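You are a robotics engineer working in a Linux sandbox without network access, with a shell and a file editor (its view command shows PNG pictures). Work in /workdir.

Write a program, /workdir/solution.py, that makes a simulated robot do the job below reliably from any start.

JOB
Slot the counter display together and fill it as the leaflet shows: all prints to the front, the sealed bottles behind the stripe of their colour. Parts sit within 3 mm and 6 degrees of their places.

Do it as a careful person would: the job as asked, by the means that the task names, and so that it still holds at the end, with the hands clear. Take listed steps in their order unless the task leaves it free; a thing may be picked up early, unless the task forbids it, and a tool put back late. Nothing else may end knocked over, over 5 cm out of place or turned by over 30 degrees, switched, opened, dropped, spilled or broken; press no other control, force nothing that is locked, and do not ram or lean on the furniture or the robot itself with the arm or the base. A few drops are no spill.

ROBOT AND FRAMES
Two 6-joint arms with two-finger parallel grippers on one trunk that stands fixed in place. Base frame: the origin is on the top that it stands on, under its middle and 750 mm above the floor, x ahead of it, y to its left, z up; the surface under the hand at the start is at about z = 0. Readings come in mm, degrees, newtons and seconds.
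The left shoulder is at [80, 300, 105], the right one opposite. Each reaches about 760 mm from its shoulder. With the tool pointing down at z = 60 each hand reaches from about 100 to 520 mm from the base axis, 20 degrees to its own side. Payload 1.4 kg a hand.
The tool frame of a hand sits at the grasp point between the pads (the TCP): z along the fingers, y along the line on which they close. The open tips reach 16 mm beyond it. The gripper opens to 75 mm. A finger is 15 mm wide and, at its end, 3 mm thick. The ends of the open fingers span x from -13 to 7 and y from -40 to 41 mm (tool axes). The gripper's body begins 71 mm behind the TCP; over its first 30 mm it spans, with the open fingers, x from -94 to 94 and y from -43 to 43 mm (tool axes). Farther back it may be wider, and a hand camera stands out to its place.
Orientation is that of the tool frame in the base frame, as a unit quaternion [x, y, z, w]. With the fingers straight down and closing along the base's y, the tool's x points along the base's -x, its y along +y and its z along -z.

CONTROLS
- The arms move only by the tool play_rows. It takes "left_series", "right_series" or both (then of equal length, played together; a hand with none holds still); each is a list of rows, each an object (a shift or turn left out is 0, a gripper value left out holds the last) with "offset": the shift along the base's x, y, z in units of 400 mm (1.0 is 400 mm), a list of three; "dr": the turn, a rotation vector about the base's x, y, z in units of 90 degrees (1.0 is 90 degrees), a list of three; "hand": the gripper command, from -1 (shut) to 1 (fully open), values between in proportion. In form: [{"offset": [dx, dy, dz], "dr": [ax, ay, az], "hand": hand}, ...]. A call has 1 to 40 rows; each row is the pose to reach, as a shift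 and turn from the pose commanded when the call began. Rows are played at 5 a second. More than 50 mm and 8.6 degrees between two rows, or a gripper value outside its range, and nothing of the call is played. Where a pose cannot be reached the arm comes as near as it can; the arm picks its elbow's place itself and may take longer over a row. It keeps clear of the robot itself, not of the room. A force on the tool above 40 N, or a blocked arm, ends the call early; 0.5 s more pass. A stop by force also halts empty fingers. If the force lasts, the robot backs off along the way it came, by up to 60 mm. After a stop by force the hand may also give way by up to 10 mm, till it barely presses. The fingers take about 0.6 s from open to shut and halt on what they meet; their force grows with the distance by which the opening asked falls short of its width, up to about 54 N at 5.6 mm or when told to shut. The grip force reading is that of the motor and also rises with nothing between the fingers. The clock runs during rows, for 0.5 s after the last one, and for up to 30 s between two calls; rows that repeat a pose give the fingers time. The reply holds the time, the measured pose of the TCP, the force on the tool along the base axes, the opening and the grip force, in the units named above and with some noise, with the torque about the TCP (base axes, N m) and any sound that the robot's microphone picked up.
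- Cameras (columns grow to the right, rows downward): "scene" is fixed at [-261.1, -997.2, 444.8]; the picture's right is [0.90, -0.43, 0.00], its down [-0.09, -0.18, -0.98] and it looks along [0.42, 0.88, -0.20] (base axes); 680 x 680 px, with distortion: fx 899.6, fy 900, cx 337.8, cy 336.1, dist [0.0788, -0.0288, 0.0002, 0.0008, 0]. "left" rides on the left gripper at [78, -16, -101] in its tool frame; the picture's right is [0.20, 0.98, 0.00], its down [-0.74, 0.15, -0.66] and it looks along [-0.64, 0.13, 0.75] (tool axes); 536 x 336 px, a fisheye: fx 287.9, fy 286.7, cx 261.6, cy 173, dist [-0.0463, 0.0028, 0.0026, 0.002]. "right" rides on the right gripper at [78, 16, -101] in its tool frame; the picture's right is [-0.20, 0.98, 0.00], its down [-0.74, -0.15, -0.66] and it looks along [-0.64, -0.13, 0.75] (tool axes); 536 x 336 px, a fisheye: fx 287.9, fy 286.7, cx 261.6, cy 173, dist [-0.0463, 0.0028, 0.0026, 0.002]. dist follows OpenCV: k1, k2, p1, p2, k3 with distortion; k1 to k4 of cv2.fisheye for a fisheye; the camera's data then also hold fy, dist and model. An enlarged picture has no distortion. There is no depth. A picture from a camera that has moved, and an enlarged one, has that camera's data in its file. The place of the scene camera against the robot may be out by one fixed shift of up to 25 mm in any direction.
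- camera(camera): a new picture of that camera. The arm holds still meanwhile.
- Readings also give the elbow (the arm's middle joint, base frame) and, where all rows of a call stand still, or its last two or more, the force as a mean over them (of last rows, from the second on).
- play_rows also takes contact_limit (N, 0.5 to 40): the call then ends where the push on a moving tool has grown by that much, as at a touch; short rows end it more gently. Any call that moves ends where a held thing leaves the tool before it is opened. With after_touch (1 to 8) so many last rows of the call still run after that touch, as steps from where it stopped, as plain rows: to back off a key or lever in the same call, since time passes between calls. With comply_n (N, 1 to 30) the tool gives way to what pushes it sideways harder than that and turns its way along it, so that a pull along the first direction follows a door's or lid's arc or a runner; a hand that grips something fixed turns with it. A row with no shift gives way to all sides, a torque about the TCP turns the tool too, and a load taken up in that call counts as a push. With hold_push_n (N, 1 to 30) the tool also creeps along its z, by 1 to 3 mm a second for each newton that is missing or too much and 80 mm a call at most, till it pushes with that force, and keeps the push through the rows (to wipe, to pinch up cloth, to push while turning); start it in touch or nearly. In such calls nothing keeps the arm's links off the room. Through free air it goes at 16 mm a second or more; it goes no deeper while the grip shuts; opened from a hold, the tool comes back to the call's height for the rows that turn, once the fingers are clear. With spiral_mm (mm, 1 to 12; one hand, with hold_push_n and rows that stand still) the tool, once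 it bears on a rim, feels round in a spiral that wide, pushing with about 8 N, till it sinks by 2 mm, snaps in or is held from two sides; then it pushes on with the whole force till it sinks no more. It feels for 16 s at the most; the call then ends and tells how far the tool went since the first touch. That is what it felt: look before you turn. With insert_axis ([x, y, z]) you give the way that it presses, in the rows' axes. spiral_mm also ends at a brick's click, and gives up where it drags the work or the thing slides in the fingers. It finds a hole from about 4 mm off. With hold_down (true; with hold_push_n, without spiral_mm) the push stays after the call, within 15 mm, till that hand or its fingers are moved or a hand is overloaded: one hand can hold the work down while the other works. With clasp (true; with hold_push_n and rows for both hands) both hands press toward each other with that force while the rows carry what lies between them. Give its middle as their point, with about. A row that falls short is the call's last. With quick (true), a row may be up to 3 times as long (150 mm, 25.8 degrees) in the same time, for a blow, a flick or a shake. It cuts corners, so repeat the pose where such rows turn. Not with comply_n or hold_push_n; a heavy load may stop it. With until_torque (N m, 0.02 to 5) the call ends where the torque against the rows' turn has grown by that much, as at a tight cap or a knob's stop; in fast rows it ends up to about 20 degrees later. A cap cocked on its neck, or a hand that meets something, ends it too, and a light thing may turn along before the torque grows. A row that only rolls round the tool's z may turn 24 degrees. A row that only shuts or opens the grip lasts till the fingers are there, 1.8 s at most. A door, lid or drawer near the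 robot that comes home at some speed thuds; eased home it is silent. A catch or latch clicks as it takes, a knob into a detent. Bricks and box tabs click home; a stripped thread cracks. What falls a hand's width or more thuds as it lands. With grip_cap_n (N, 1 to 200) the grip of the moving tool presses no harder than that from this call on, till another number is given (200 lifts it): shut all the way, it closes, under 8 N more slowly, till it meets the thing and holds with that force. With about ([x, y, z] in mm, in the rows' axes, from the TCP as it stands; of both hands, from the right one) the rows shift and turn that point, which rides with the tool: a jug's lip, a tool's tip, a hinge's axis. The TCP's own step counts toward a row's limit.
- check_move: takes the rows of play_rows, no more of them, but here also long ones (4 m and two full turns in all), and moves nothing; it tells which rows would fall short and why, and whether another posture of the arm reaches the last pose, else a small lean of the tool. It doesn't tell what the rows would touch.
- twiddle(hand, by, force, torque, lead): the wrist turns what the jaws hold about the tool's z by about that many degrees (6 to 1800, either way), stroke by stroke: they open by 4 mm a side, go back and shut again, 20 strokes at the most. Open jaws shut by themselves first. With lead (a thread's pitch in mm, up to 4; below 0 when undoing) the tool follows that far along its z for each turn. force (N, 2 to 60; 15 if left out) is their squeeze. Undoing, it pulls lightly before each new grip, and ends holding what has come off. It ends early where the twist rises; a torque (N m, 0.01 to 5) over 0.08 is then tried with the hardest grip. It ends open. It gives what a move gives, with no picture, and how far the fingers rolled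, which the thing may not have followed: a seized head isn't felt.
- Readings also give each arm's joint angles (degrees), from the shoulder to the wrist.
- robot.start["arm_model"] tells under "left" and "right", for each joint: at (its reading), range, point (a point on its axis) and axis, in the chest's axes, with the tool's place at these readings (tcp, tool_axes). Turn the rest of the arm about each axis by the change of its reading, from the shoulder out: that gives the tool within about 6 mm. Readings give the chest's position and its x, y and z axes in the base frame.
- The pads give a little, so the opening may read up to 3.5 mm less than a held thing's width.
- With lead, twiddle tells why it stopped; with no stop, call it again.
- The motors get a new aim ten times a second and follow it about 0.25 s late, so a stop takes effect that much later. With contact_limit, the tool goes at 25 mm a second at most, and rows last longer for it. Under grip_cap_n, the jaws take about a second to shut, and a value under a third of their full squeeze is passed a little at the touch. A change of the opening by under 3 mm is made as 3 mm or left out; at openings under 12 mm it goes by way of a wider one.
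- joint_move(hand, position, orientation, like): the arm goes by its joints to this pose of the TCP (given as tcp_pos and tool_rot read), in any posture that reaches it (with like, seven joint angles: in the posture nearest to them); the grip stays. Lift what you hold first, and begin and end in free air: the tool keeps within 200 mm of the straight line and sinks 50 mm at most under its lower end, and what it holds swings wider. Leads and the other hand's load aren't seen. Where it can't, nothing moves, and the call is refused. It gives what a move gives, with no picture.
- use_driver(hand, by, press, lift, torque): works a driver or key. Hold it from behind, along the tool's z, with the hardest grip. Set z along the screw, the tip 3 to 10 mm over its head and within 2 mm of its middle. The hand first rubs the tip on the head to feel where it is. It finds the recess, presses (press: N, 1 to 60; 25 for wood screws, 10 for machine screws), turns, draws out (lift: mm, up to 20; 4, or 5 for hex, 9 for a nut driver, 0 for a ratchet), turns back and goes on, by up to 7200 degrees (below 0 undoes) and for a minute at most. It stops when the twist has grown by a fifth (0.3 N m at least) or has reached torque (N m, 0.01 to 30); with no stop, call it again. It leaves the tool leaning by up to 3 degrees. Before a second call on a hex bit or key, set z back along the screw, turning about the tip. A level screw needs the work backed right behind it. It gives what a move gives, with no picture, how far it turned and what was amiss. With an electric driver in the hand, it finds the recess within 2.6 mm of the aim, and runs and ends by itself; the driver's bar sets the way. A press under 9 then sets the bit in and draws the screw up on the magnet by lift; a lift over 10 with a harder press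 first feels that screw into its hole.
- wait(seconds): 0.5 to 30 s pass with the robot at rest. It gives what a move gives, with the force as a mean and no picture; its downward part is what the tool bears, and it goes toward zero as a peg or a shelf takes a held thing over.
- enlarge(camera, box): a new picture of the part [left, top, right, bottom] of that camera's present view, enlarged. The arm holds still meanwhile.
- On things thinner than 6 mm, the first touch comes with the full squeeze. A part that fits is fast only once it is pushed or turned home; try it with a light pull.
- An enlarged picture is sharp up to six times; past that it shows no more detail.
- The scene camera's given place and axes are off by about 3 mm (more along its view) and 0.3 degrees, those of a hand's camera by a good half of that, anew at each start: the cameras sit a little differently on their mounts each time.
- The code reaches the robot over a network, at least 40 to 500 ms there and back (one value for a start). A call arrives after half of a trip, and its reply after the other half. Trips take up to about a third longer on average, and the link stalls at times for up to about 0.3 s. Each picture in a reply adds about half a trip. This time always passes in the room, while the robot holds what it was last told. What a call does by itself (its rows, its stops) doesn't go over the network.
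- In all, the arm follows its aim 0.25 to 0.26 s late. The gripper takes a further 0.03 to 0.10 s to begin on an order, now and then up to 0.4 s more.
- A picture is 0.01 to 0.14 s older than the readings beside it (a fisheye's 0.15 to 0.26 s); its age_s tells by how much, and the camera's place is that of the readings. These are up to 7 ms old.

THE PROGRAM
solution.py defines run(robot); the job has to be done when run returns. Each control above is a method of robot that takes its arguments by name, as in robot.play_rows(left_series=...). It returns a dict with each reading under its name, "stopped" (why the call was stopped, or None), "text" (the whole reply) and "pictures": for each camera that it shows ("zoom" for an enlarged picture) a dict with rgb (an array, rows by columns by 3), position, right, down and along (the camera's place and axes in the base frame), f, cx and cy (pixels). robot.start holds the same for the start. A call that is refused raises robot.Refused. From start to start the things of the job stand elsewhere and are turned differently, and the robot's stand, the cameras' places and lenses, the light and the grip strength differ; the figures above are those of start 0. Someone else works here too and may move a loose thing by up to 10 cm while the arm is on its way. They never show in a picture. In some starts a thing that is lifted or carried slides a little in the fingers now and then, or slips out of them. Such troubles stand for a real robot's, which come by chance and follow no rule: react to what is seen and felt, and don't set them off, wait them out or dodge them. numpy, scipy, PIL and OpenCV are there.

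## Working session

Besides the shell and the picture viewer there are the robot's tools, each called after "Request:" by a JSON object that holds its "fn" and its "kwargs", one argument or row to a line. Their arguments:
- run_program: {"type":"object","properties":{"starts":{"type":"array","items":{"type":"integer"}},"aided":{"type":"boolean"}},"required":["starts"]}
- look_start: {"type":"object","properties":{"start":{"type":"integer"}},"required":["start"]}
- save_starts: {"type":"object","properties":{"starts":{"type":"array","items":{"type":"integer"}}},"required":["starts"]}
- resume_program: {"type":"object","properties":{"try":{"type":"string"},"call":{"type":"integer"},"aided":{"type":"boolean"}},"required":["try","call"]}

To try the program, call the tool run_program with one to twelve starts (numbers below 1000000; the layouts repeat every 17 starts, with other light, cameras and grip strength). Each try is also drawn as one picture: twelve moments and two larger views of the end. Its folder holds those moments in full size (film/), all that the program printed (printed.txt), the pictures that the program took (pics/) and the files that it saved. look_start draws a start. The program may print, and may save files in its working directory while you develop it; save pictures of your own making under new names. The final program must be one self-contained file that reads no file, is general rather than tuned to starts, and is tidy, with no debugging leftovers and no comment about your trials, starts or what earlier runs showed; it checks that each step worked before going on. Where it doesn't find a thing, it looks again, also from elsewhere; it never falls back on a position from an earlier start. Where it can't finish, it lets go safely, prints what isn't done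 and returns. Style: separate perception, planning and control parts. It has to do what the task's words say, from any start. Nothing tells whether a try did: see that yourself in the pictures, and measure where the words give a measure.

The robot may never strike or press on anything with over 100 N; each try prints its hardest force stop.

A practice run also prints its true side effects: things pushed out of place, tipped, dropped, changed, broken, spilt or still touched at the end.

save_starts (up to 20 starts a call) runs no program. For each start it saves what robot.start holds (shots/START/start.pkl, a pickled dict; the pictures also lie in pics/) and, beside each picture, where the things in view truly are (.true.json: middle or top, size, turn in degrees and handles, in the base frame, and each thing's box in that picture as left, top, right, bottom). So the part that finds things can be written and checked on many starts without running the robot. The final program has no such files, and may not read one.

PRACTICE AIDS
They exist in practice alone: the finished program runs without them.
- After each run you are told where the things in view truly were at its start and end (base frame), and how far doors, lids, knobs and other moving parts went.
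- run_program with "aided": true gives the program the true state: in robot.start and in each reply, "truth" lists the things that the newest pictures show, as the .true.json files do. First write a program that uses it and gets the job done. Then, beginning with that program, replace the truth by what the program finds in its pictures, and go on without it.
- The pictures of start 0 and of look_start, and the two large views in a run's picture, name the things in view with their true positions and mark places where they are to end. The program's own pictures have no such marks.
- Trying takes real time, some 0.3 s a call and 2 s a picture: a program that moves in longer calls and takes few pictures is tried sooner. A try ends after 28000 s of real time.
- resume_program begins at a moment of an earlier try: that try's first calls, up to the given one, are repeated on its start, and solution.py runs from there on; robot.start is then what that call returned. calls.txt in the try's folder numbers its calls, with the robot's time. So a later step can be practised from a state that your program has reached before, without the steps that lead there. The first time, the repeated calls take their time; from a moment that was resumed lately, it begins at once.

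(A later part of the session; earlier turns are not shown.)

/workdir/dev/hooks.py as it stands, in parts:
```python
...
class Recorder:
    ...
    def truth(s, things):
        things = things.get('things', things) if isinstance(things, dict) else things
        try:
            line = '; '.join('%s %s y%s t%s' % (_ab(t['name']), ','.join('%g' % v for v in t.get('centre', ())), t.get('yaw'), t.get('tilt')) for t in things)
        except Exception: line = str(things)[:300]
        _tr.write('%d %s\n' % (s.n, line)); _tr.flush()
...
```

```bash
cd /workdir; ls runs/030_start73; grep -n "STEP\|GATE\|SITS\|TROUBLE" runs/030_start73/trace.txt | head -70; sed -n 1,3p runs/030_start73/truth.txt | cut -c1-600
```

```text
calls.txt
ck0.pkl
ck1.pkl
ck2.pkl
ck3.pkl
ck4.pkl
film
film.png
log.pkl
pics
printed.txt
solution.py
trace.txt
truth.txt
1:STEP 0 find the base and the rack call 0 t 0.0
35:STEP 1 take up the sign call 13 t 39.8
69:STEP 2 fit the left side board call 33 t 79.7
104:  GATE lsb 40 calls 6
127:  SITS lsb True
128:STEP 3 fit the right side board call 64 t 120.7
180:  GATE rsb 40 calls 12
190:  SITS rsb True
191:STEP 4 fit the long divider call 98 t 164.6
255:  GATE ld 8 calls 15
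266:  SITS ld True
267:STEP 5 fit the left short divider call 134 t 215.1
300:  GATE lsd 50 calls 6
313:  GATE lsd 25 calls 6
380:  TROUBLE 191 Trouble('it does not enter its slot')
381:STEP 5 fit the left short divider call 191 t 282.2
405:  GATE lsd 50 calls 6
430:  GATE lsd 25 calls 10
496:  TROUBLE 240 Trouble('it does not enter its slot')
497:STEP 5 fit the left short divider call 240 t 340.0
521:  GATE lsd 50 calls 6
532:  GATE lsd 25 calls 4
598:  TROUBLE 284 Trouble('it does not enter its slot')
1 pt 234,40,24 y-90.0 t2; sd 266,40,33 y-90.0 t3; sd 300,40,33 y-90.0 t3; ld 335,40,33 y-90.0 t0; sfb 369,40,34 y-90.0 t0; ssb 403,40,51 y-90.0 t0; ssb 437,40,51 y-90.0 t0; tsb 474,40,101 y-90.0 t2; sls 409,480,64 y3.0 t0; sms 277,473,64 y53.0 t0; srs 448,326,60 y-154.0 t0; sls 281,407,64 y153.0 t0; sms 413,414,64 y-157.0 t0; srs 343,477,64 y-107.0 t0; dc 395,-248,112 y40.0 t0; bsb 395,-248,113 yNone tNone
2 pt 234,40,24 y-90.0 t2; sd 266,40,33 y-90.0 t3; sd 300,40,33 y-90.0 t3; ld 335,40,33 y-90.0 t0; sfb 369,40,34 y-90.0 t0; ssb 403,40,51 y-90.0 t0; ssb 437,40,51 y-90.0 t0; tsb 474,40,101 y-90.0 t2; sls 409,480,64 y3.0 t0; sms 277,473,64 y53.0 t0; srs 448,326,60 y-154.0 t0; sls 281,407,64 y153.0 t0; sms 413,414,64 y-157.0 t0; srs 343,477,64 y-107.0 t0; dc 395,-248,112 y40.0 t0; bsb 395,-248,113 yNone tNone
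3 pt 234,40,24 y-90.0 t2; sd 266,40,33 y-90.0 t3; sd 300,40,33 y-90.0 t3; ld 335,40,33 y-90.0 t0; sfb 369,40,34 y-90.0 t0; ssb 403,40,51 y-90.0 t0; ssb 437,40,51 y-90.0 t0; tsb 474,40,101 y-90.0 t2; sls 409,480,64 y3.0 t0; sms 277,473,64 y53.0 t0; srs 448,326,60 y-154.0 t0; sls 281,407,64 y153.0 t0; sms 413,414,64 y-157.0 t0; srs 343,477,64 y-107.0 t0; dc 395,-248,112 y40.0 t0; bsb 395,-248,113 yNone tNone
```

```bash
cd /workdir; sed -n 191,380p runs/030_start73/trace.txt | cut -c1-200; python3 - <<'E'
import re
for l in open('runs/030_start73/truth.txt'):
    n=int(l.split()[0])
    if 140<=n<=195:
        print(n, '; '.join(x for x in l.split(' ',1)[1].split('; ') if x.split()[0] in('sd','ld','ssb','tb','b') ))
E
```

```text
STEP 4 fit the long divider call 98 t 164.6
  move 99 l [338.  44. 170.] miss [ 1.5  1.5 -0.1 -0.3 -0.1  0.1] dq [-0.4 -0.3  0.4 -0.4 -0.2 -0.3] sag [-0.3  0.  -0.1  0.1 -0.2 -0.3]
  move 100 l [338.  43. 107.] miss [ 1.5  0.8 -2.1  0.1  0.3 -0. ] dq [-0.3  0.4 -0.1 -0.  -0.1 -0.3] sag [-0.3  0.  -0.1  0.1 -0.2 -0.3]
  fit 101 rack [353.6  37.3   3.3  -0.8   0.1   0. ] 6 0.62
  move 102 l [338.  43.  66.] miss [ 1.1  0.5  0.5 -0.1 -0.1  0.2] dq [-0.2 -0.  -0.1  0.  -0.  -0. ] sag [-0.3  0.  -0.1  0.1 -0.2 -0.3]
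  fit 103 rack [353.   37.5   2.8  -0.7   0.2  -0. ] 6 0.58
  best_of 103 rack 5 0.58 play 4 [ 0. -0. -0. -0. -0. -0.]
  move 104 l [337.  43.  54.] miss [ 1.   0.7 -0.1  0.   0.2  0.2] dq [-0.2  0.1 -0.2  0.1 -0.  -0.1] sag [-0.3  0.  -0.1  0.1 -0.2 -0.3]
  grip 105 l 2.1 [-1.8  1.9  1.4]
  move 106 l [337.  43.  80.] miss [ 0.9  1.  -2.3  0.3  0.4  0.1] dq [-0.3  0.5 -0.2  0.3 -0.1 -0.2] sag [-0.3  0.  -0.1  0.1 -0.2 -0.3]
  move 107 l [337.  74. 147.] miss [ 0.5  1.  -2.8  0.   0.3 -0.3] dq [-0.3  0.2  0.4 -0.2 -0.2 -0.5] sag [-0.3  0.  -0.1  0.1 -0.2 -0.3]
  move 108 l [292. 246. 144.] miss [ 0.2  1.8 -0.9  0.2  0.3 -0. ] dq [-0.3  0.2  0.   0.1  0.1 -0.2] sag [-0.3  0.  -0.1  0.1 -0.2 -0.3]
  fit 109 base [294.  239.7  -0.1   0.4   0.6   0.2] 3 0.80
  best_of 109 ld 1 0.33 play 0.7 [ 0.1 -0.1 -0.1 -0.1  0.   0. ]
    at [  1.5 -23.8  90.   -6.7  21.9  91. ] rot [ 0.1 -0.4 20.4] hand [-5.5 -0.2 41.9  0.2 -9.1  0.1] F [ 2.4 -1.6  1. ]
  move 110 l [292. 245. 138.] miss [-0.9  1.3 -0.9 -0.1  0.1 -0.1] dq [-0.3 -0.2  0.4 -0.1 -0.1 -0.3] sag [-0.3  0.  -0.1  0.1 -0.2 -0.3]
  fit 111 base [294.4 239.9  -0.4   0.2   0.6   0.1] 3 0.80
  best_of 111 ld 1 0.33 play 0.7 [-0.   0.   0.1 -0.1  0.  -0.1]
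  best_of 111 ld 7 0.43 play 1 [ 0.5 -0.1  1.3 -0.  -0.2  0. ]
    at [  3.1 -23.7  85.4  -4.9  21.4  85.5] rot [-0.  -0.  20.2] hand [-5.9 -0.2 40.6  0.1 -8.9  0.1] F [1.  0.  2.9]
  move 112 l [293. 245.  68.] miss [ 0.2  0.4 -0.5 -0.   0.2  0.3] dq [-0.2  0.2 -0.1  0.  -0.1  0.1] sag [-0.3  0.  -0.1  0.1 -0.2 -0.3]
  fit 113 base [293.5 240.7  -0.1   0.3   0.6   0.3] 3 0.73
  best_of 113 ld 1 0.35 play 0.7 [-0.  -0.1  0.  -0.   0.   0. ]
  best_of 113 ld 7 0.36 play 1 [ 0.1 -0.1  1.5 -0.   0.1  0.1]
    at [  3.7 -21.5  14.7  -4.3  23.5  14.8] rot [-0.1 -0.  20.1] hand [-5.8 -0.2 40.5  0.1 -8.9  0.1] F [0.2 0.  0.8]
  move 114 l [293. 246.  63.] miss [-0.7 -0.3 -1.3 -0.2  0.3  0.1] dq [-0.1  0.2  0.1 -0.  -0.3  0.1] sag [-0.3  0.  -0.1  0.1 -0.2 -0.3]
  move 115 l [294. 246.  64.] miss [-0.3  0.3 -0.4 -0.1  0.1  0.1] dq [-0.2  0.   0.1  0.  -0.2 -0.1] sag [-0.2 -0.1 -0.1  0.1 -0.1 -0.3]
  fit 116 base [293.5 240.1   0.2   0.2   0.7   0.1] 3 0.67
  best_of 116 ld 1 0.21 play 0.7 [-0.1 -0.  -0.1  0.  -0.   0. ]
  best_of 116 ld 7 0.21 play 1 [ 0.5 -0.   1.1 -0.  -0.2  0. ]
  best_of 116 ld 6 0.21 play 1 [ 0.  -0.  -0.2 -0.  -0.   0. ]
    at [-1.3 -0.6 10.7 -1.3  0.2 10.8] rot [ 0.  -0.1  0.3] hand [-5.8 -0.2 40.6  0.1 -8.9  0.1] F [-0.1 -0.8 -2.5]
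  move 117 l [294. 246.  65.] miss [ 0.   0.2  0.2 -0.1  0.1 -0.2] dq [-0.1 -0.  -0.   0.1 -0.1 -0.2] sag [-0.2 -0.1 -0.1  0.1 -0.1 -0.3]
  fit 118 base [293.3 239.7  -0.3   0.1   0.8   0. ] 3 0.69
  best_of 118 ld 1 0.23 play 0.7 [ 0. -0. -0. -0. -0.  0.]
  best_of 118 ld 7 0.23 play 1 [ 0.6 -0.   1.2 -0.  -0.2  0. ]
  best_of 118 ld 6 0.23 play 1 [ 0.  -0.  -0.1 -0.  -0.   0. ]
    at [-1.1  0.3 12.1 -1.1  0.4 12. ] rot [0. 0. 0.] hand [-5.9 -0.2 40.6  0.1 -8.9  0.1] F [-2.2  1.3 -1.5]
  move 119 l [295. 246.  65.] miss [ 0.7  0.6  0.9  0.  -0.2 -0.1] dq [-0.2 -0.1 -0.1  0.   0.  -0.3] sag [-0.2 -0.1 -0.1  0.1 -0.1 -0.3]
  move 120 l [294. 246.  65.] miss [ 0.6  0.2  0.9  0.  -0.1 -0.2] dq [-0.1 -0.1 -0.1  0.1  0.  -0.2] sag [-0.1 -0.  -0.1  0.1 -0.1 -0.2]
  move 121 l [294. 246.  64.] miss [ 0.3  0.5  0.5 -0.  -0.1  0.3] dq [-0.2 -0.1 -0.  -0.  -0.   0.1] sag [-0.1  0.  -0.   0.  -0.1 -0. ]
  fit 122 base [293.3 239.9  -0.4   0.1   0.8   0. ] 3 0.67
  best_of 122 ld 1 0.20 play 0.7 [-0. -0. -0. -0. -0.  0.]
  best_of 122 ld 7 0.20 play 1 [ 0.5 -0.   1.2 -0.  -0.2  0. ]
  best_of 122 ld 6 0.20 play 1 [-0.  -0.  -0.2 -0.   0.   0. ]
    at [-0.9  0.4 11.6 -0.9  1.  11.7] rot [ 0.1 -0.   0.3] hand [-5.9 -0.2 40.6  0.1 -8.9  0.1] F [1.1 0.7 1.7]
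  move 123 l [294. 246.  64.] miss [ 0.3  0.2  0.3 -0.  -0.1  0.2] dq [-0.  -0.  -0.  -0.   0.   0.1] sag [-0.1  0.  -0.   0.  -0.1 -0. ]
  fit 124 base [293.1 239.7  -0.2   0.1   0.8   0. ] 3 0.68
  best_of 124 ld 1 0.22 play 0.7 [-0. -0. -0. -0. -0.  0.]
  best_of 124 ld 7 0.22 play 1 [ 0.5 -0.   1.2 -0.  -0.1  0. ]
  best_of 124 ld 6 0.22 play 1 [-0.  -0.  -0.1 -0.   0.1  0. ]
    at [-0.9  0.3 11.5 -0.9  0.8 11.5] rot [ 0.1 -0.   0.2] hand [-5.9 -0.2 40.6  0.1 -8.9  0.1] F [-1.1  0.8  0.2]
  move 125 l [294. 246.  64.] miss [ 0.2  0.7  0.1  0.  -0.   0.1] dq [-0.2 -0.1  0.  -0.  -0.   0.1] sag [-0.1  0.  -0.   0.  -0.1 -0. ]
  fit 126 base [293.2 239.9  -0.    0.2   0.8   0.1] 3 0.68
  best_of 126 ld 1 0.23 play 0.7 [-0.  -0.  -0.1 -0.  -0.   0. ]
  best_of 126 ld 7 0.23 play 1 [ 0.5 -0.   1.  -0.  -0.2  0. ]
  best_of 126 ld 6 0.23 play 1 [-0.1 -0.  -0.3 -0.   0.   0. ]
    at [-1.   0.1 11.3 -1.   0.6 11.5] rot [ 0.  -0.   0.2] hand [-5.8 -0.2 40.6  0.1 -8.9  0.1] F [-1.1  0.6  0.3]
  move 127 l [293. 246.  54.] miss [-0.4  0.1  3.3 -0.  -0.1  0.1] dq [-0.  -0.4 -0.4  0.7 -0.   0.1] sag [-0.1  0.  -0.   0.  -0.1 -0. ]
  fit 128 base [293.2 239.4  -0.6   0.    0.6   0.1] 3 0.62
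  best_of 128 ld 1 0.19 play 0.7 [-0.  0. -0.  0. -0.  0.]
  best_of 128 ld 7 0.19 play 1 [ 0.3 -0.   1.7  0.  -0.3  0. ]
  best_of 128 ld 6 0.19 play 1 [-0.   0.  -0.1  0.   0.   0. ]
    at [-1.2 -0.1  1.7 -1.2  0.1  1.5] rot [-0.1  0.1  0.1] hand [-5.8 -0.3 40.6  0.1 -8.9  0.1] F [0.6 1.7 5. ]
  GATE ld 8 calls 15
  move 129 l [294. 246.  54.] miss [ 0.   0.6  6.6 -0.  -0.1  0.1] dq [-0.1 -0.5 -1.1  1.6  0.  -0. ] sag [-0.1  0.  -0.   0.  -0.1 -0. ]
  fit 130 base [293.2 239.6  -0.6  -0.    0.6   0.1] 3 0.64
  best_of 130 ld 1 0.20 play 0.7 [-0.  0. -0.  0. -0.  0.]
  best_of 130 ld 7 0.20 play 1 [ 0.5  0.   1.2  0.  -0.2 -0. ]
  best_of 130 ld 6 0.20 play 1 [-0.   0.  -0.1  0.   0.  -0. ]
    at [-1.   0.1  1.7 -1.   0.3  1.5] rot [0.  0.1 0.1] hand [-5.8 -0.3 40.6  0.1 -8.9  0.1] F [ 1.6  1.  11.3]
  move 131 l [294. 246.  54.] miss [ 0.   0.4  2.9  0.  -0.1  0.1] dq [-0.  -0.3 -0.4  0.6  0.1 -0. ] sag [-0.1  0.  -0.   0.  -0.1 -0. ]
  move 133 l [293. 246.  83.] miss [-0.2 -0.3 -1.3  0.1  0.3 -0.2] dq [ 0.1  0.3  0.1 -0.1  0.1  0. ] sag [-0.1  0.  -0.   0.  -0.1 -0. ]
  fit 134 base [293.2 239.5  -0.1   0.3   0.8  -0.2] 3 0.78
  best_of 134 ld 2 0.47 play 1.5 [-0.9  0.3  1.9 -1.3 -0.6  0.1]
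  SITS ld True
STEP 5 fit the left short divider call 134 t 215.1
  move 135 l [302.  64. 169.] miss [-0.   0.6 -0.9  0.1  0.3 -0.2] dq [-0.1  0.1  0.1  0.1 -0.1 -0.3] sag [-0.1  0.  -0.   0.  -0.1 -0. ]
  move 136 l [303.  64. 109.] miss [ 1.1  0.6 -1.3  0.3  0.3  0.1] dq [-0.2  0.5 -0.3  0.2 -0.  -0.1] sag [-0.1  0.  -0.   0.  -0.1 -0. ]
  fit 137 rack [354.1  38.6   2.7  -0.8   0.2   0.3] 5 0.72
  move 138 l [302.  64.  66.] miss [-1.  -0.2 -0.2  0.3  0.3 -0.2] dq [ 0.1  0.3 -0.3  0.5 -0.  -0.1] sag [-0.1  0.  -0.   0.  -0.1 -0. ]
  fit 139 rack [352.7  37.6   2.4  -0.8   0.2   0. ] 5 0.72
  move 140 l [302.  65.  53.] miss [-0.1  1.3 -1.1 -0.  -0.   0. ] dq [-0.2 -0.3  0.6 -0.4 -0.  -0.1] sag [-0.1  0.  -0.   0.  -0.1 -0. ]
  move 141 l [301.  65.  54.] miss [-0.7  1.4 -0.4  0.3  0.3 -0. ] dq [-0.1  0.   0.   0.3 -0.1 -0. ] sag [-0.   0.2 -0.4  0.3 -0.1  0. ]
  move 142 l [302.  64.  55.] miss [ 0.6  0.2  0.9  0.  -0.1  0.1] dq [-0.1  0.  -0.2  0.2  0.1 -0. ] sag [ 0.1  0.2 -0.4  0.1 -0.   0.1]
  grip 143 l 2.1 [-0.2  1.8  0.4]
  move 144 l [303.  64.  82.] miss [ 1.   0.9 -0.7  0.3 -0.  -0. ] dq [-0.1  0.3 -0.2  0.2  0.3 -0.1] sag [ 0.1  0.2 -0.4  0.1 -0.   0.1]
  move 145 l [303.  94. 151.] miss [ 0.5 -0.1 -0.7  0.4 -0.   0.2] dq [ 0.2  0.3 -0.1  0.   0.4  0.2] sag [ 0.1  0.2 -0.4  0.1 -0.   0.1]
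  move 146 l [272. 261. 127.] miss [ 1.7  0.1  1.2 -0.3  0.3 -0.1] dq [-0.3  0.5 -0.6  0.2 -0.3 -0.3] sag [ 0.1  0.2 -0.4  0.1 -0.   0.1]
  fit 147 base [293.8 239.7  -0.4  -0.2   0.1   0. ] 4 0.71
  best_of 147 lsd 1 0.28 play 0.7 [ 0.  -0.1 -0.  -0.   0.   0. ]
    at [ 1.6 -0.9 69.8  1.6 -1.4 68.5] rot [ 0.3  0.9 -0.3] hand [-24.9  -0.2  45.3   0.1 -14.4   0.1] F [ 2.8 -1.3  1.5]
  move 148 l [270. 262. 120.] miss [ 1.4 -0.9  1.1  0.1  0.3 -0.3] dq [ 0.2  0.5 -0.6  0.3  0.  -0.1] sag [ 0.1  0.2 -0.4  0.1 -0.   0.1]
  fit 149 base [294.1 240.2   0.   -0.1   0.2   0.1] 4 0.71
  best_of 149 lsd 1 0.40 play 0.7 [ 0.1 -0.2 -0.1 -0.1  0.  -0. ]
  best_of 149 lsd 7 0.51 play 1 [-2.5 -0.1 -2.3 -0.   3.4  0. ]
    at [-2.1 -0.5 63.  -2.2 -1.  57.6] rot [ 0.1  3.6 -0.3] hand [-25.2  -0.2  46.1   0.1 -17.8   0.1] F [ 1.7 -1.7  1.8]
  move 150 l [271. 262. 113.] miss [ 1.8 -0.2  1.6 -0.1  0.2 -0.1] dq [-0.3  0.7 -0.8  0.4 -0.4 -0.3] sag [ 0.1  0.2 -0.4  0.1 -0.   0.1]
  move 151 l [270. 263. 112.] miss [ 0.8  0.1  0.2 -0.1  0.2 -0.1] dq [-0.2  0.3 -0.3  0.1 -0.2 -0.3] sag [ 0.2 -0.2  0.1 -0.1  0.2  0.2]
  move 152 l [268. 262. 111.] miss [-1.2 -0.4 -0.4  0.  -0.   0.2] dq [ 0.2 -0.3  0.3  0.   0.1  0.3] sag [ 0.3 -0.4  0.2 -0.2  0.3  0.4]
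  fit 153 base [293.8 240.2  -0.2  -0.1   0.4   0.1] 4 0.74
  best_of 153 lsd 1 0.48 play 0.7 [ 0.  -0.1 -0.  -0.   0.  -0. ]
  best_of 153 lsd 7 0.48 play 1 [-2.4 -0.1 -2.3 -0.   3.2 -0. ]
    at [-1.  -0.3 53.  -1.   0.  53.4] rot [ 0.  -0.2  0.2] hand [-25.2  -0.2  46.1   0.1 -17.9   0.1] F [2.5 0.2 1.5]
  move 154 l [269. 262.  99.] miss [-0.4 -0.6  0.7  0.1 -0.2  0.2] dq [ 0.3 -0.2  0.   0.1  0.2  0.3] sag [ 0.3 -0.4  0.2 -0.2  0.3  0.4]
  fit 155 base [293.2 239.5  -0.4  -0.    0.2  -0. ] 4 0.75
  best_of 155 lsd 1 0.42 play 0.7 [-0. -0. -0.  0.  0. -0.]
  best_of 155 lsd 7 0.42 play 1 [-2.6 -0.  -2.3 -0.   3.6 -0. ]
    at [ 0.2  0.2 40.9  0.2  0.8 40.9] rot [ 0.1 -0.   0.4] hand [-25.2  -0.2  46.1   0.1 -17.9   0.2] F [-0.1 -0.2  1.4]
  GATE lsd 50 calls 6
  move 156 l [267. 262.  86.] miss [-0.8  0.6 -0.5  0.   0.   0.3] dq [-0.1 -0.2  0.3 -0.1  0.1  0.2] sag [ 0.3 -0.4  0.2 -0.2  0.3  0.4]
  move 157 l [268. 262.  86.] miss [-0.5  0.6 -0.4  0.   0.   0. ] dq [-0.1 -0.1  0.2 -0.1  0.  -0.1] sag [ 0.4 -0.3  0.1 -0.1  0.3  0.3]
  move 158 l [268. 261.  86.] miss [-0.4 -0.4 -0.5  0.1 -0.   0. ] dq [ 0.2 -0.1  0.2 -0.1  0.1  0.1] sag [ 0.4 -0.2 -0.  -0.1  0.2  0.3]
  fit 159 base [293.2 239.7  -0.2   0.    0.2   0. ] 4 0.78
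  best_of 159 lsd 1 0.39 play 0.7 [ 0. -0. -0.  0.  0.  0.]
  best_of 159 lsd 7 0.39 play 1 [-2.5 -0.  -2.4  0.   3.5  0. ]
    at [-0.4 -0.4 27.7 -0.4 -0.4 27.7] rot [ 0. -0.  0.] hand [-25.2  -0.2  46.1   0.1 -17.8   0.1] F [-1.5  1.5 -2.2]
  move 160 l [268. 261.  74.] miss [ 0.1 -0.4  1.   0.  -0.1 -0. ] dq [ 0.2 -0.1 -0.1  0.1  0.2  0.2] sag [ 0.4 -0.2 -0.  -0.1  0.2  0.3]
  fit 161 base [292.5 239.   -0.3  -0.    0.2  -0.1] 4 0.75
  best_of 161 lsd 1 0.45 play 0.7 [-0.  -0.  -0.1  0.   0.   0. ]
  best_of 161 lsd 7 0.45 play 1 [-2.6 -0.  -2.5  0.   3.7  0. ]
    at [ 0.6 -0.1 15.8  0.6  0.  16.1] rot [ 0.2 -0.2  0.1] hand [-25.1  -0.2  46.2   0.1 -17.9   0.1] F [-0.2  0.4  1.9]
  GATE lsd 25 calls 6
  move 162 l [268. 261.  70.] miss [ 0.2 -0.5  1.   0.1 -0.2 -0.1] dq [ 0.3 -0.2 -0.1  0.1  0.2  0.2] sag [ 0.4 -0.2 -0.  -0.1  0.2  0.3]
  move 163 l [268. 261.  70.] miss [ 0.1 -0.4  0.5  0.1 -0.1 -0.1] dq [ 0.2 -0.  -0.1  0.1  0.2  0.2] sag [ 0.3 -0.1  0.  -0.1  0.1  0.2]
  fit 164 base [292.5 238.6  -0.3   0.    0.2  -0.1] 4 0.72
  best_of 164 lsd 1 0.40 play 0.7 [-0.  -0.  -0.1  0.   0.   0. ]
  best_of 164 lsd 7 0.41 play 1 [-2.7 -0.  -2.5  0.   3.7  0. ]
    at [-0.1 -0.  11.7 -0.1  0.1 11.8] rot [ 0.2 -0.1  0.1] hand [-25.1  -0.2  46.2   0.1 -17.9   0.1] F [-1.   1.5  1.2]
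  move 165 l [268. 261.  63.] miss [ 0.7 -0.2  7.1 -0.  -0.4  0.1] dq [ 0.1 -0.5 -1.3  1.5  0.2  0.2] sag [ 0.3 -0.1  0.  -0.1  0.1  0.2]
  fit 166 base [292.2 238.7  -0.4  -0.1   0.2  -0. ] 4 0.70
  best_of 166 lsd 1 0.31 play 0.7 [-0.  -0.  -0.1  0.   0.   0. ]
  best_of 166 lsd 7 0.36 play 1 [-2.6 -0.  -2.5  0.   3.7  0. ]
    at [ 1.1 -0.5  5.   1.  -0.3  5.6] rot [ 0.2 -0.4  0.1] hand [-25.2  -0.2  46.2   0.1 -17.9   0.1] F [ 0.1 -0.1  7.6]
  move 167 l [268. 261.  69.] miss [ 1.3 -0.2 -0.6  0.2 -0.2 -0.3] dq [ 0.2  0.2  0.  -0.4  0.2 -0.1] sag [ 0.3 -0.1  0.  -0.1  0.1  0.2]
  move 168 l [268. 261.  69.] miss [ 0.8 -0.2 -0.1  0.1 -0.2  0. ] dq [ 0.1  0.   0.  -0.2  0.1  0.1] sag [ 0.2 -0.2 -0.   0.1  0.   0.3]
  move 169 l [268. 261.  69.] miss [ 0.9 -0.1 -0.1  0.  -0.2  0.1] dq [ 0.1  0.   0.  -0.3  0.1  0.1] sag [ 0.1 -0.2 -0.   0.3 -0.1  0.2]
  fit 170 base [292.6 239.3  -0.1  -0.2   0.3   0. ] 4 0.71
  best_of 170 lsd 1 0.43 play 0.7 [-0.1 -0.  -0.1  0.   0.   0. ]
  best_of 170 lsd 7 0.43 play 1 [-2.5 -0.  -2.6  0.   3.6  0. ]
    at [-0.2 -0.4 10.6 -0.2 -0.2 10.9] rot [ 0.2 -0.2  0.1] hand [-25.1  -0.2  46.2   0.1 -17.9   0.1] F [-0.9 -0.3 -2.2]
  move 171 l [268. 262.  63.] miss [ 0.3 -0.2  6.4 -0.1 -0.7  0.2] dq [ 0.1 -0.9 -0.9  1.2  0.1  0.2] sag [ 0.1 -0.2 -0.   0.3 -0.1  0.2]
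  fit 172 base [292.5 239.7  -0.6  -0.2   0.2  -0.1] 4 0.69
  best_of 172 lsd 1 0.34 play 0.7 [-0.  -0.  -0.1  0.   0.   0. ]
  best_of 172 lsd 7 0.33 play 1 [-2.5 -0.  -2.6  0.   3.6  0. ]
    at [ 0.4 -0.6  4.7  0.4 -0.1  5.6] rot [ 0.  -0.6  0.3] hand [-25.1  -0.2  46.2   0.1 -17.9   0.1] F [-0.7 -3.4  9.5]
  move 173 l [268. 262.  70.] miss [ 0.1 -0.5  0.8 -0.  -0.2  0. ] dq [ 0.1 -0.2 -0.  -0.   0.   0.2] sag [ 0.1 -0.2 -0.   0.3 -0.1  0.2]
  move 174 l [268. 262.  70.] miss [ 0.1 -0.5  0.6  0.1 -0.2  0.1] dq [ 0.2 -0.2  0.  -0.   0.1  0.2] sag [ 0.  -0.1 -0.   0.3 -0.1  0.1]
  fit 175 base [292.7 239.7  -0.2   0.    0.3   0.1] 4 0.60
  best_of 175 lsd 1 0.39 play 0.7 [-0.  -0.  -0.1  0.   0.   0. ]
  best_of 175 lsd 7 0.39 play 1 [-2.5 -0.  -2.5  0.   3.6  0. ]
    at [-0.  -0.  11.3 -0.  -0.1 11.7] rot [-0.2 -0.3 -0.1] hand [-25.2  -0.2  46.2   0.1 -17.9   0.1] F [-1.6  0.5  0. ]
  move 176 l [268. 262.  63.] miss [ 0.3  0.   6.9 -0.2 -0.5  0.1] dq [-0.1 -0.8 -1.1  1.4 -0.1  0.1] sag [ 0.  -0.1 -0.   0.3 -0.1  0.1]
  fit 177 base [292.5 239.8  -0.8  -0.    0.2  -0.1] 4 0.70
  best_of 177 lsd 1 0.36 play 0.7 [-0.1 -0.  -0.1  0.   0.   0. ]
  best_of 177 lsd 7 0.40 play 1 [-2.6 -0.  -2.6  0.   3.7  0. ]
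    at [ 0.3 -0.7  4.9  0.3 -0.   5.5] rot [-0.1 -0.4  0.4] hand [-25.1  -0.2  46.2   0.1 -17.9   0.1] F [-1.1  1.5  8.6]
  move 178 l [268. 262.  68.] miss [ 0.1 -0.6 -0.7 -0.1 -0.1  0.2] dq [ 0.1 -0.   0.2 -0.3  0.   0.3] sag [ 0.  -0.1 -0.   0.3 -0.1  0.1]
  move 179 l [268. 262.  69.] miss [ 0.1 -0.3 -0.3  0.  -0.  -0. ] dq [ 0.1 -0.   0.1 -0.2  0.   0.1] sag [-0.  -0.1 -0.1  0.4 -0.1 -0. ]
  fit 180 base [292.5 239.8   0.1  -0.1   0.2  -0. ] 4 0.72
  best_of 180 lsd 1 0.46 play 0.7 [-0.  -0.  -0.1  0.   0.   0. ]
  best_of 180 lsd 7 0.46 play 1 [-2.6 -0.  -2.5  0.   3.7  0. ]
    at [-0.2 -0.  10.2 -0.2 -0.  10.4] rot [ 0.  -0.1  0. ] hand [-25.1  -0.2  46.2   0.1 -17.9   0.1] F [ 0.3 -1.3 -3.1]
  move 181 l [268. 262.  63.] miss [ 0.4 -0.5  6.4 -0.2 -0.4  0.1] dq [ 0.  -0.6 -1.1  1.3 -0.1  0.1] sag [-0.  -0.1 -0.1  0.4 -0.1 -0. ]
  fit 182 base [292.5 239.7  -0.5  -0.2   0.3  -0.1] 4 0.69
  best_of 182 lsd 1 0.29 play 0.7 [-0.  -0.  -0.1  0.   0.   0. ]
  best_of 182 lsd 7 0.37 play 1 [-2.4 -0.  -2.5  0.   3.5  0. ]
    at [ 0.3 -0.2  5.   0.3  0.1  5.6] rot [ 0.  -0.4  0.2] hand [-25.2  -0.2  46.2   0.1 -17.9   0.1] F [-0.8 -2.8  6.9]
  move 183 l [268. 262.  69.] miss [ 0.1 -0.2  0.1  0.  -0.1 -0.1] dq [ 0.1 -0.1  0.  -0.1  0.1  0. ] sag [-0.  -0.1 -0.1  0.4 -0.1 -0. ]
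  fit 184 base [292.6 239.5  -0.3  -0.1   0.3  -0. ] 4 0.62
  best_of 184 lsd 1 0.42 play 0.7 [-0.  -0.  -0.1  0.   0.   0. ]
  best_of 184 lsd 7 0.42 play 1 [-2.6 -0.  -2.6  0.   3.6  0. ]
    at [-0.   0.1 10.7 -0.   0.1 11. ] rot [-0.  -0.2 -0. ] hand [-25.1  -0.2  46.2   0.1 -17.9   0.1] F [-1.2 -0.6 -3.1]
  move 185 l [268. 262.  63.] miss [ 0.3  0.3  7.1  0.  -0.3 -0.1] dq [-0.  -0.7 -1.2  1.5  0.  -0.1] sag [-0.  -0.1 -0.1  0.4 -0.1 -0. ]
  fit 186 base [292.7 239.9  -0.6  -0.1   0.2  -0.2] 4 0.69
  best_of 186 lsd 1 0.31 play 0.7 [-0.  -0.  -0.1  0.   0.   0. ]
  best_of 186 lsd 7 0.37 play 1 [-2.5 -0.  -2.6  0.   3.6  0. ]
    at [ 0.5 -0.2  5.1  0.5  0.1  5.5] rot [ 0.  -0.3  0.2] hand [-25.2  -0.2  46.2   0.1 -17.9   0.1] F [-0.4  0.6  7.8]
  move 187 l [268. 262.  70.] miss [ 0.1 -0.2  0.7  0.1  0.1 -0.2] dq [ 0.1  0.1 -0.2  0.2  0.1 -0. ] sag [-0.  -0.1 -0.1  0.4 -0.1 -0. ]
  fit 188 base [292.7 239.5  -0.2  -0.    0.2   0. ] 4 0.62
  best_of 188 lsd 1 0.44 play 0.7 [-0.  -0.  -0.1  0.   0.   0. ]
  best_of 188 lsd 7 0.44 play 1 [-2.6 -0.  -2.5  0.   3.8  0. ]
    at [-0.2  0.5 11.4 -0.2  0.  11.3] rot [ 0.1  0.1 -0.3] hand [-25.2  -0.2  46.2   0.1 -17.9   0.1] F [-2.2  0.2 -3.6]
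  move 189 l [268. 262.  63.] miss [ 0.5  0.2  6.9 -0.  -0.3 -0. ] dq [-0.1 -0.5 -1.3  1.5 -0.1 -0.1] sag [-0.  -0.1 -0.1  0.4 -0.1 -0. ]
  fit 190 base [292.7 240.   -0.3  -0.1   0.2  -0.1] 4 0.69
  best_of 190 lsd 1 0.30 play 0.7 [-0.1 -0.  -0.1  0.   0.   0. ]
  best_of 190 lsd 7 0.35 play 1 [-0.7  0.  -3.1  0.   0.7 -0. ]
    at [ 0.5 -0.3  5.1  0.5  0.1  5.5] rot [ 0.1 -0.3  0.2] hand [-25.1  -0.2  46.2   0.1 -17.9   0.1] F [0.  1.6 8.3]
  move 191 l [268. 262.  77.] miss [-0.3  0.1 -0.7 -0.   0.5 -0.2] dq [-0.1  0.4 -0.2  0.3 -0.1 -0.1] sag [-0.  -0.1 -0.1  0.4 -0.1 -0. ]
  TROUBLE 191 Trouble('it does not enter its slot')
140 sd 267,40,33 y-90.0 t0; sd 301,40,33 y-90.0 t0; ld 294,241,37 y-90.0 t2; ssb 294,308,55 y0.0 t0; ssb 293,172,55 y0.0 t0
141 sd 267,40,33 y-90.0 t0; sd 301,40,33 y-90.0 t0; ld 294,241,37 y-90.0 t2; ssb 294,308,55 y0.0 t0; ssb 293,172,55 y0.0 t0
142 sd 267,40,33 y-90.0 t0; sd 301,40,33 y-90.0 t0; ld 294,241,37 y-90.0 t2; ssb 294,308,55 y0.0 t0; ssb 293,172,55 y0.0 t0
143 sd 267,40,33 y-90.0 t0; sd 301,40,33 y-90.0 t1; ld 294,241,37 y-90.0 t2; ssb 294,308,55 y0.0 t0; ssb 293,172,55 y0.0 t0
144 sd 267,40,33 y-90.0 t0; sd 302,42,54 y-90.0 t9; ld 294,241,37 y-90.0 t2; ssb 294,308,55 y0.0 t0; ssb 293,172,55 y0.0 t0
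145 sd 267,40,33 y-90.0 t0; sd 301,72,124 y-90.0 t9; ld 294,241,37 y-90.0 t2; ssb 294,308,55 y0.0 t0; ssb 293,172,55 y0.0 t0
146 sd 267,40,33 y-90.0 t0; sd 294,261,101 y0.0 t9; ld 294,241,37 y-90.0 t2; ssb 294,308,55 y0.0 t0; ssb 293,172,55 y0.0 t0
147 sd 267,40,33 y-90.0 t0; sd 294,261,101 y0.0 t9; ld 294,241,37 y-90.0 t2; ssb 294,308,55 y0.0 t0; ssb 293,172,55 y0.0 t0
148 sd 267,40,33 y-90.0 t0; sd 293,262,95 y0.0 t8; ld 294,241,37 y-90.0 t2; ssb 294,308,55 y0.0 t0; ssb 293,172,55 y0.0 t0
149 sd 267,40,33 y-90.0 t0; sd 293,262,95 y0.0 t8; ld 294,241,37 y-90.0 t2; ssb 294,308,55 y0.0 t0; ssb 293,172,55 y0.0 t0
150 sd 267,40,33 y-90.0 t0; sd 296,263,90 y0.0 t5; ld 294,241,37 y-90.0 t2; ssb 294,308,55 y0.0 t0; ssb 293,172,55 y0.0 t0
151 sd 267,40,33 y-90.0 t0; sd 295,263,88 y0.0 t5; ld 294,241,37 y-90.0 t2; ssb 294,308,55 y0.0 t0; ssb 293,172,55 y0.0 t0
152 sd 267,40,33 y-90.0 t0; sd 293,263,88 y0.0 t5; ld 294,241,37 y-90.0 t2; ssb 294,308,55 y0.0 t0; ssb 293,172,55 y0.0 t0
153 sd 267,40,33 y-90.0 t0; sd 293,263,88 y0.0 t5; ld 294,241,37 y-90.0 t2; ssb 294,308,55 y0.0 t0; ssb 293,172,55 y0.0 t0
154 sd 267,40,33 y-90.0 t0; sd 294,263,76 y0.0 t5; ld 294,241,37 y-90.0 t2; ssb 294,308,55 y0.0 t0; ssb 293,172,55 y0.0 t0
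155 sd 267,40,33 y-90.0 t0; sd 294,263,76 y0.0 t5; ld 294,241,37 y-90.0 t2; ssb 294,308,55 y0.0 t0; ssb 293,172,55 y0.0 t0
156 sd 267,40,33 y-90.0 t0; sd 293,263,62 y0.0 t5; ld 294,241,37 y-90.0 t3; ssb 294,308,55 y0.0 t0; ssb 293,172,55 y0.0 t0
157 sd 267,40,33 y-90.0 t0; sd 293,263,62 y0.0 t5; ld 294,241,37 y-90.0 t3; ssb 294,308,55 y0.0 t0; ssb 293,172,55 y0.0 t0
158 sd 267,40,33 y-90.0 t0; sd 293,262,62 y0.0 t5; ld 294,240,37 y-90.0 t3; ssb 294,308,55 y0.0 t0; ssb 293,172,55 y0.0 t0
159 sd 267,40,33 y-90.0 t0; sd 293,262,62 y0.0 t5; ld 294,240,37 y-90.0 t3; ssb 294,308,55 y0.0 t0; ssb 293,172,55 y0.0 t0
160 sd 267,40,33 y-90.0 t0; sd 294,262,51 y0.0 t4; ld 293,240,37 y-90.0 t0; ssb 294,308,55 y0.0 t0; ssb 293,172,55 y0.0 t0
161 sd 267,40,33 y-90.0 t0; sd 294,262,51 y0.0 t4; ld 293,240,37 y-90.0 t0; ssb 294,308,55 y0.0 t0; ssb 293,172,55 y0.0 t0
162 sd 267,40,33 y-90.0 t0; sd 294,263,47 y0.0 t5; ld 293,240,37 y-90.0 t0; ssb 294,308,55 y0.0 t0; ssb 293,172,55 y0.0 t0
163 sd 267,40,33 y-90.0 t0; sd 294,263,47 y0.0 t5; ld 292,240,37 y-90.0 t1; ssb 294,308,55 y0.0 t0; ssb 293,172,55 y0.0 t0
164 sd 267,40,33 y-90.0 t0; sd 294,263,47 y0.0 t5; ld 292,240,37 y-90.0 t1; ssb 294,308,55 y0.0 t0; ssb 293,172,55 y0.0 t0
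165 sd 267,40,33 y-90.0 t0; sd 295,262,40 y0.0 t4; ld 295,240,37 y-90.0 t6; ssb 294,308,55 y0.0 t0; ssb 293,172,55 y0.0 t0
166 sd 267,40,33 y-90.0 t0; sd 295,262,40 y0.0 t4; ld 295,240,37 y-90.0 t6; ssb 294,308,55 y0.0 t0; ssb 293,172,55 y0.0 t0
167 sd 267,40,33 y-90.0 t0; sd 294,262,45 y0.0 t5; ld 293,240,39 y-90.0 t2; ssb 294,308,55 y0.0 t0; ssb 293,172,55 y0.0 t0
168 sd 267,40,33 y-90.0 t0; sd 294,262,45 y0.0 t5; ld 292,240,37 y-90.0 t1; ssb 294,308,55 y0.0 t0; ssb 293,172,55 y0.0 t0
169 sd 267,40,33 y-90.0 t0; sd 294,262,46 y0.0 t5; ld 292,240,37 y-90.0 t1; ssb 294,308,55 y0.0 t0; ssb 293,172,55 y0.0 t0
170 sd 267,40,33 y-90.0 t0; sd 294,262,46 y0.0 t5; ld 292,240,37 y-90.0 t1; ssb 294,308,55 y0.0 t0; ssb 293,172,55 y0.0 t0
171 sd 267,40,33 y-90.0 t0; sd 294,262,40 y0.0 t4; ld 294,240,37 y-90.0 t4; ssb 294,308,55 y0.0 t0; ssb 293,172,55 y0.0 t0
172 sd 267,40,33 y-90.0 t0; sd 294,262,40 y0.0 t4; ld 294,240,37 y-90.0 t4; ssb 294,308,55 y0.0 t0; ssb 293,172,55 y0.0 t0
173 sd 267,40,33 y-90.0 t0; sd 293,262,46 y0.0 t4; ld 293,240,42 y-89.0 t2; ssb 294,308,55 y0.0 t0; ssb 293,172,55 y0.0 t0
174 sd 267,40,33 y-90.0 t0; sd 294,263,46 y0.0 t4; ld 293,240,42 y-89.0 t2; ssb 294,308,55 y0.0 t0; ssb 293,172,55 y0.0 t0
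175 sd 267,40,33 y-90.0 t0; sd 294,263,46 y0.0 t4; ld 293,240,42 y-89.0 t2; ssb 294,308,55 y0.0 t0; ssb 293,172,55 y0.0 t0
176 sd 267,40,33 y-90.0 t0; sd 294,262,40 y0.0 t4; ld 293,240,37 y-90.0 t2; ssb 294,308,55 y0.0 t0; ssb 293,172,55 y0.0 t0
177 sd 267,40,33 y-90.0 t0; sd 294,262,40 y0.0 t4; ld 293,240,37 y-90.0 t2; ssb 294,308,55 y0.0 t0; ssb 293,172,55 y0.0 t0
178 sd 267,40,33 y-90.0 t0; sd 294,262,45 y0.0 t5; ld 293,240,41 y-90.0 t1; ssb 294,308,55 y0.0 t0; ssb 293,172,55 y0.0 t0
179 sd 267,40,33 y-90.0 t0; sd 294,263,45 y0.0 t5; ld 292,240,37 y-90.0 t0; ssb 294,308,55 y0.0 t0; ssb 293,172,55 y0.0 t0
180 sd 267,40,33 y-90.0 t0; sd 294,263,45 y0.0 t5; ld 292,240,37 y-90.0 t0; ssb 294,308,55 y0.0 t0; ssb 293,172,55 y0.0 t0
181 sd 267,40,33 y-90.0 t0; sd 294,263,40 y0.0 t4; ld 293,240,37 y-90.0 t2; ssb 294,308,55 y0.0 t0; ssb 293,172,55 y0.0 t0
182 sd 267,40,33 y-90.0 t0; sd 294,263,40 y0.0 t4; ld 293,240,37 y-90.0 t2; ssb 294,308,55 y0.0 t0; ssb 293,172,55 y0.0 t0
183 sd 267,40,33 y-90.0 t0; sd 294,263,46 y0.0 t5; ld 293,240,42 y-90.0 t1; ssb 294,308,55 y0.0 t0; ssb 293,172,55 y0.0 t0
184 sd 267,40,33 y-90.0 t0; sd 294,263,46 y0.0 t5; ld 293,240,42 y-90.0 t1; ssb 294,308,55 y0.0 t0; ssb 293,172,55 y0.0 t0
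185 sd 267,40,33 y-90.0 t0; sd 294,263,40 y0.0 t4; ld 294,240,37 y-90.0 t5; ssb 294,308,55 y0.0 t0; ssb 293,172,55 y0.0 t0
186 sd 267,40,33 y-90.0 t0; sd 294,263,40 y0.0 t4; ld 295,240,37 y-90.0 t5; ssb 294,308,55 y0.0 t0; ssb 293,172,55 y0.0 t0
187 sd 267,40,33 y-90.0 t0; sd 294,263,46 y0.0 t5; ld 293,240,42 y-89.0 t1; ssb 294,308,55 y0.0 t0; ssb 293,172,55 y0.0 t0
188 sd 267,40,33 y-90.0 t0; sd 294,263,46 y0.0 t5; ld 293,240,42 y-89.0 t1; ssb 294,308,55 y0.0 t0; ssb 293,172,55 y0.0 t0
189 sd 267,40,33 y-90.0 t0; sd 294,263,40 y0.0 t4; ld 295,240,37 y-90.0 t5; ssb 294,308,55 y0.0 t0; ssb 293,172,55 y0.0 t0
190 sd 267,40,33 y-90.0 t0; sd 294,263,40 y0.0 t4; ld 295,240,37 y-90.0 t5; ssb 294,308,55 y0.0 t0; ssb 293,172,55 y0.0 t0
191 sd 267,40,33 y-90.0 t0; sd 293,263,54 y0.0 t5; ld 292,241,43 y-89.0 t2; ssb 294,308,55 y0.0 t0; ssb 293,172,55 y0.0 t0
192 sd 267,40,33 y-90.0 t0; sd 292,263,103 y0.0 t5; ld 289,241,37 y-90.0 t11; ssb 294,308,55 y0.0 t0; ssb 293,172,55 y0.0 t0
193 sd 267,40,33 y-90.0 t0; sd 292,263,103 y0.0 t5; ld 289,241,37 y-90.0 t11; ssb 294,308,55 y0.0 t0; ssb 293,172,55 y0.0 t0
194 sd 267,40,33 y-90.0 t0; sd 293,263,96 y0.0 t5; ld 289,241,37 y-90.0 t11; ssb 294,308,55 y0.0 t0; ssb 293,172,55 y0.0 t0
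195 sd 267,40,33 y-90.0 t0; sd 293,263,96 y0.0 t5; ld 289,241,37 y-90.0 t11; ssb 294,308,55 y0.0 t0; ssb 293,172,55 y0.0 t0
```

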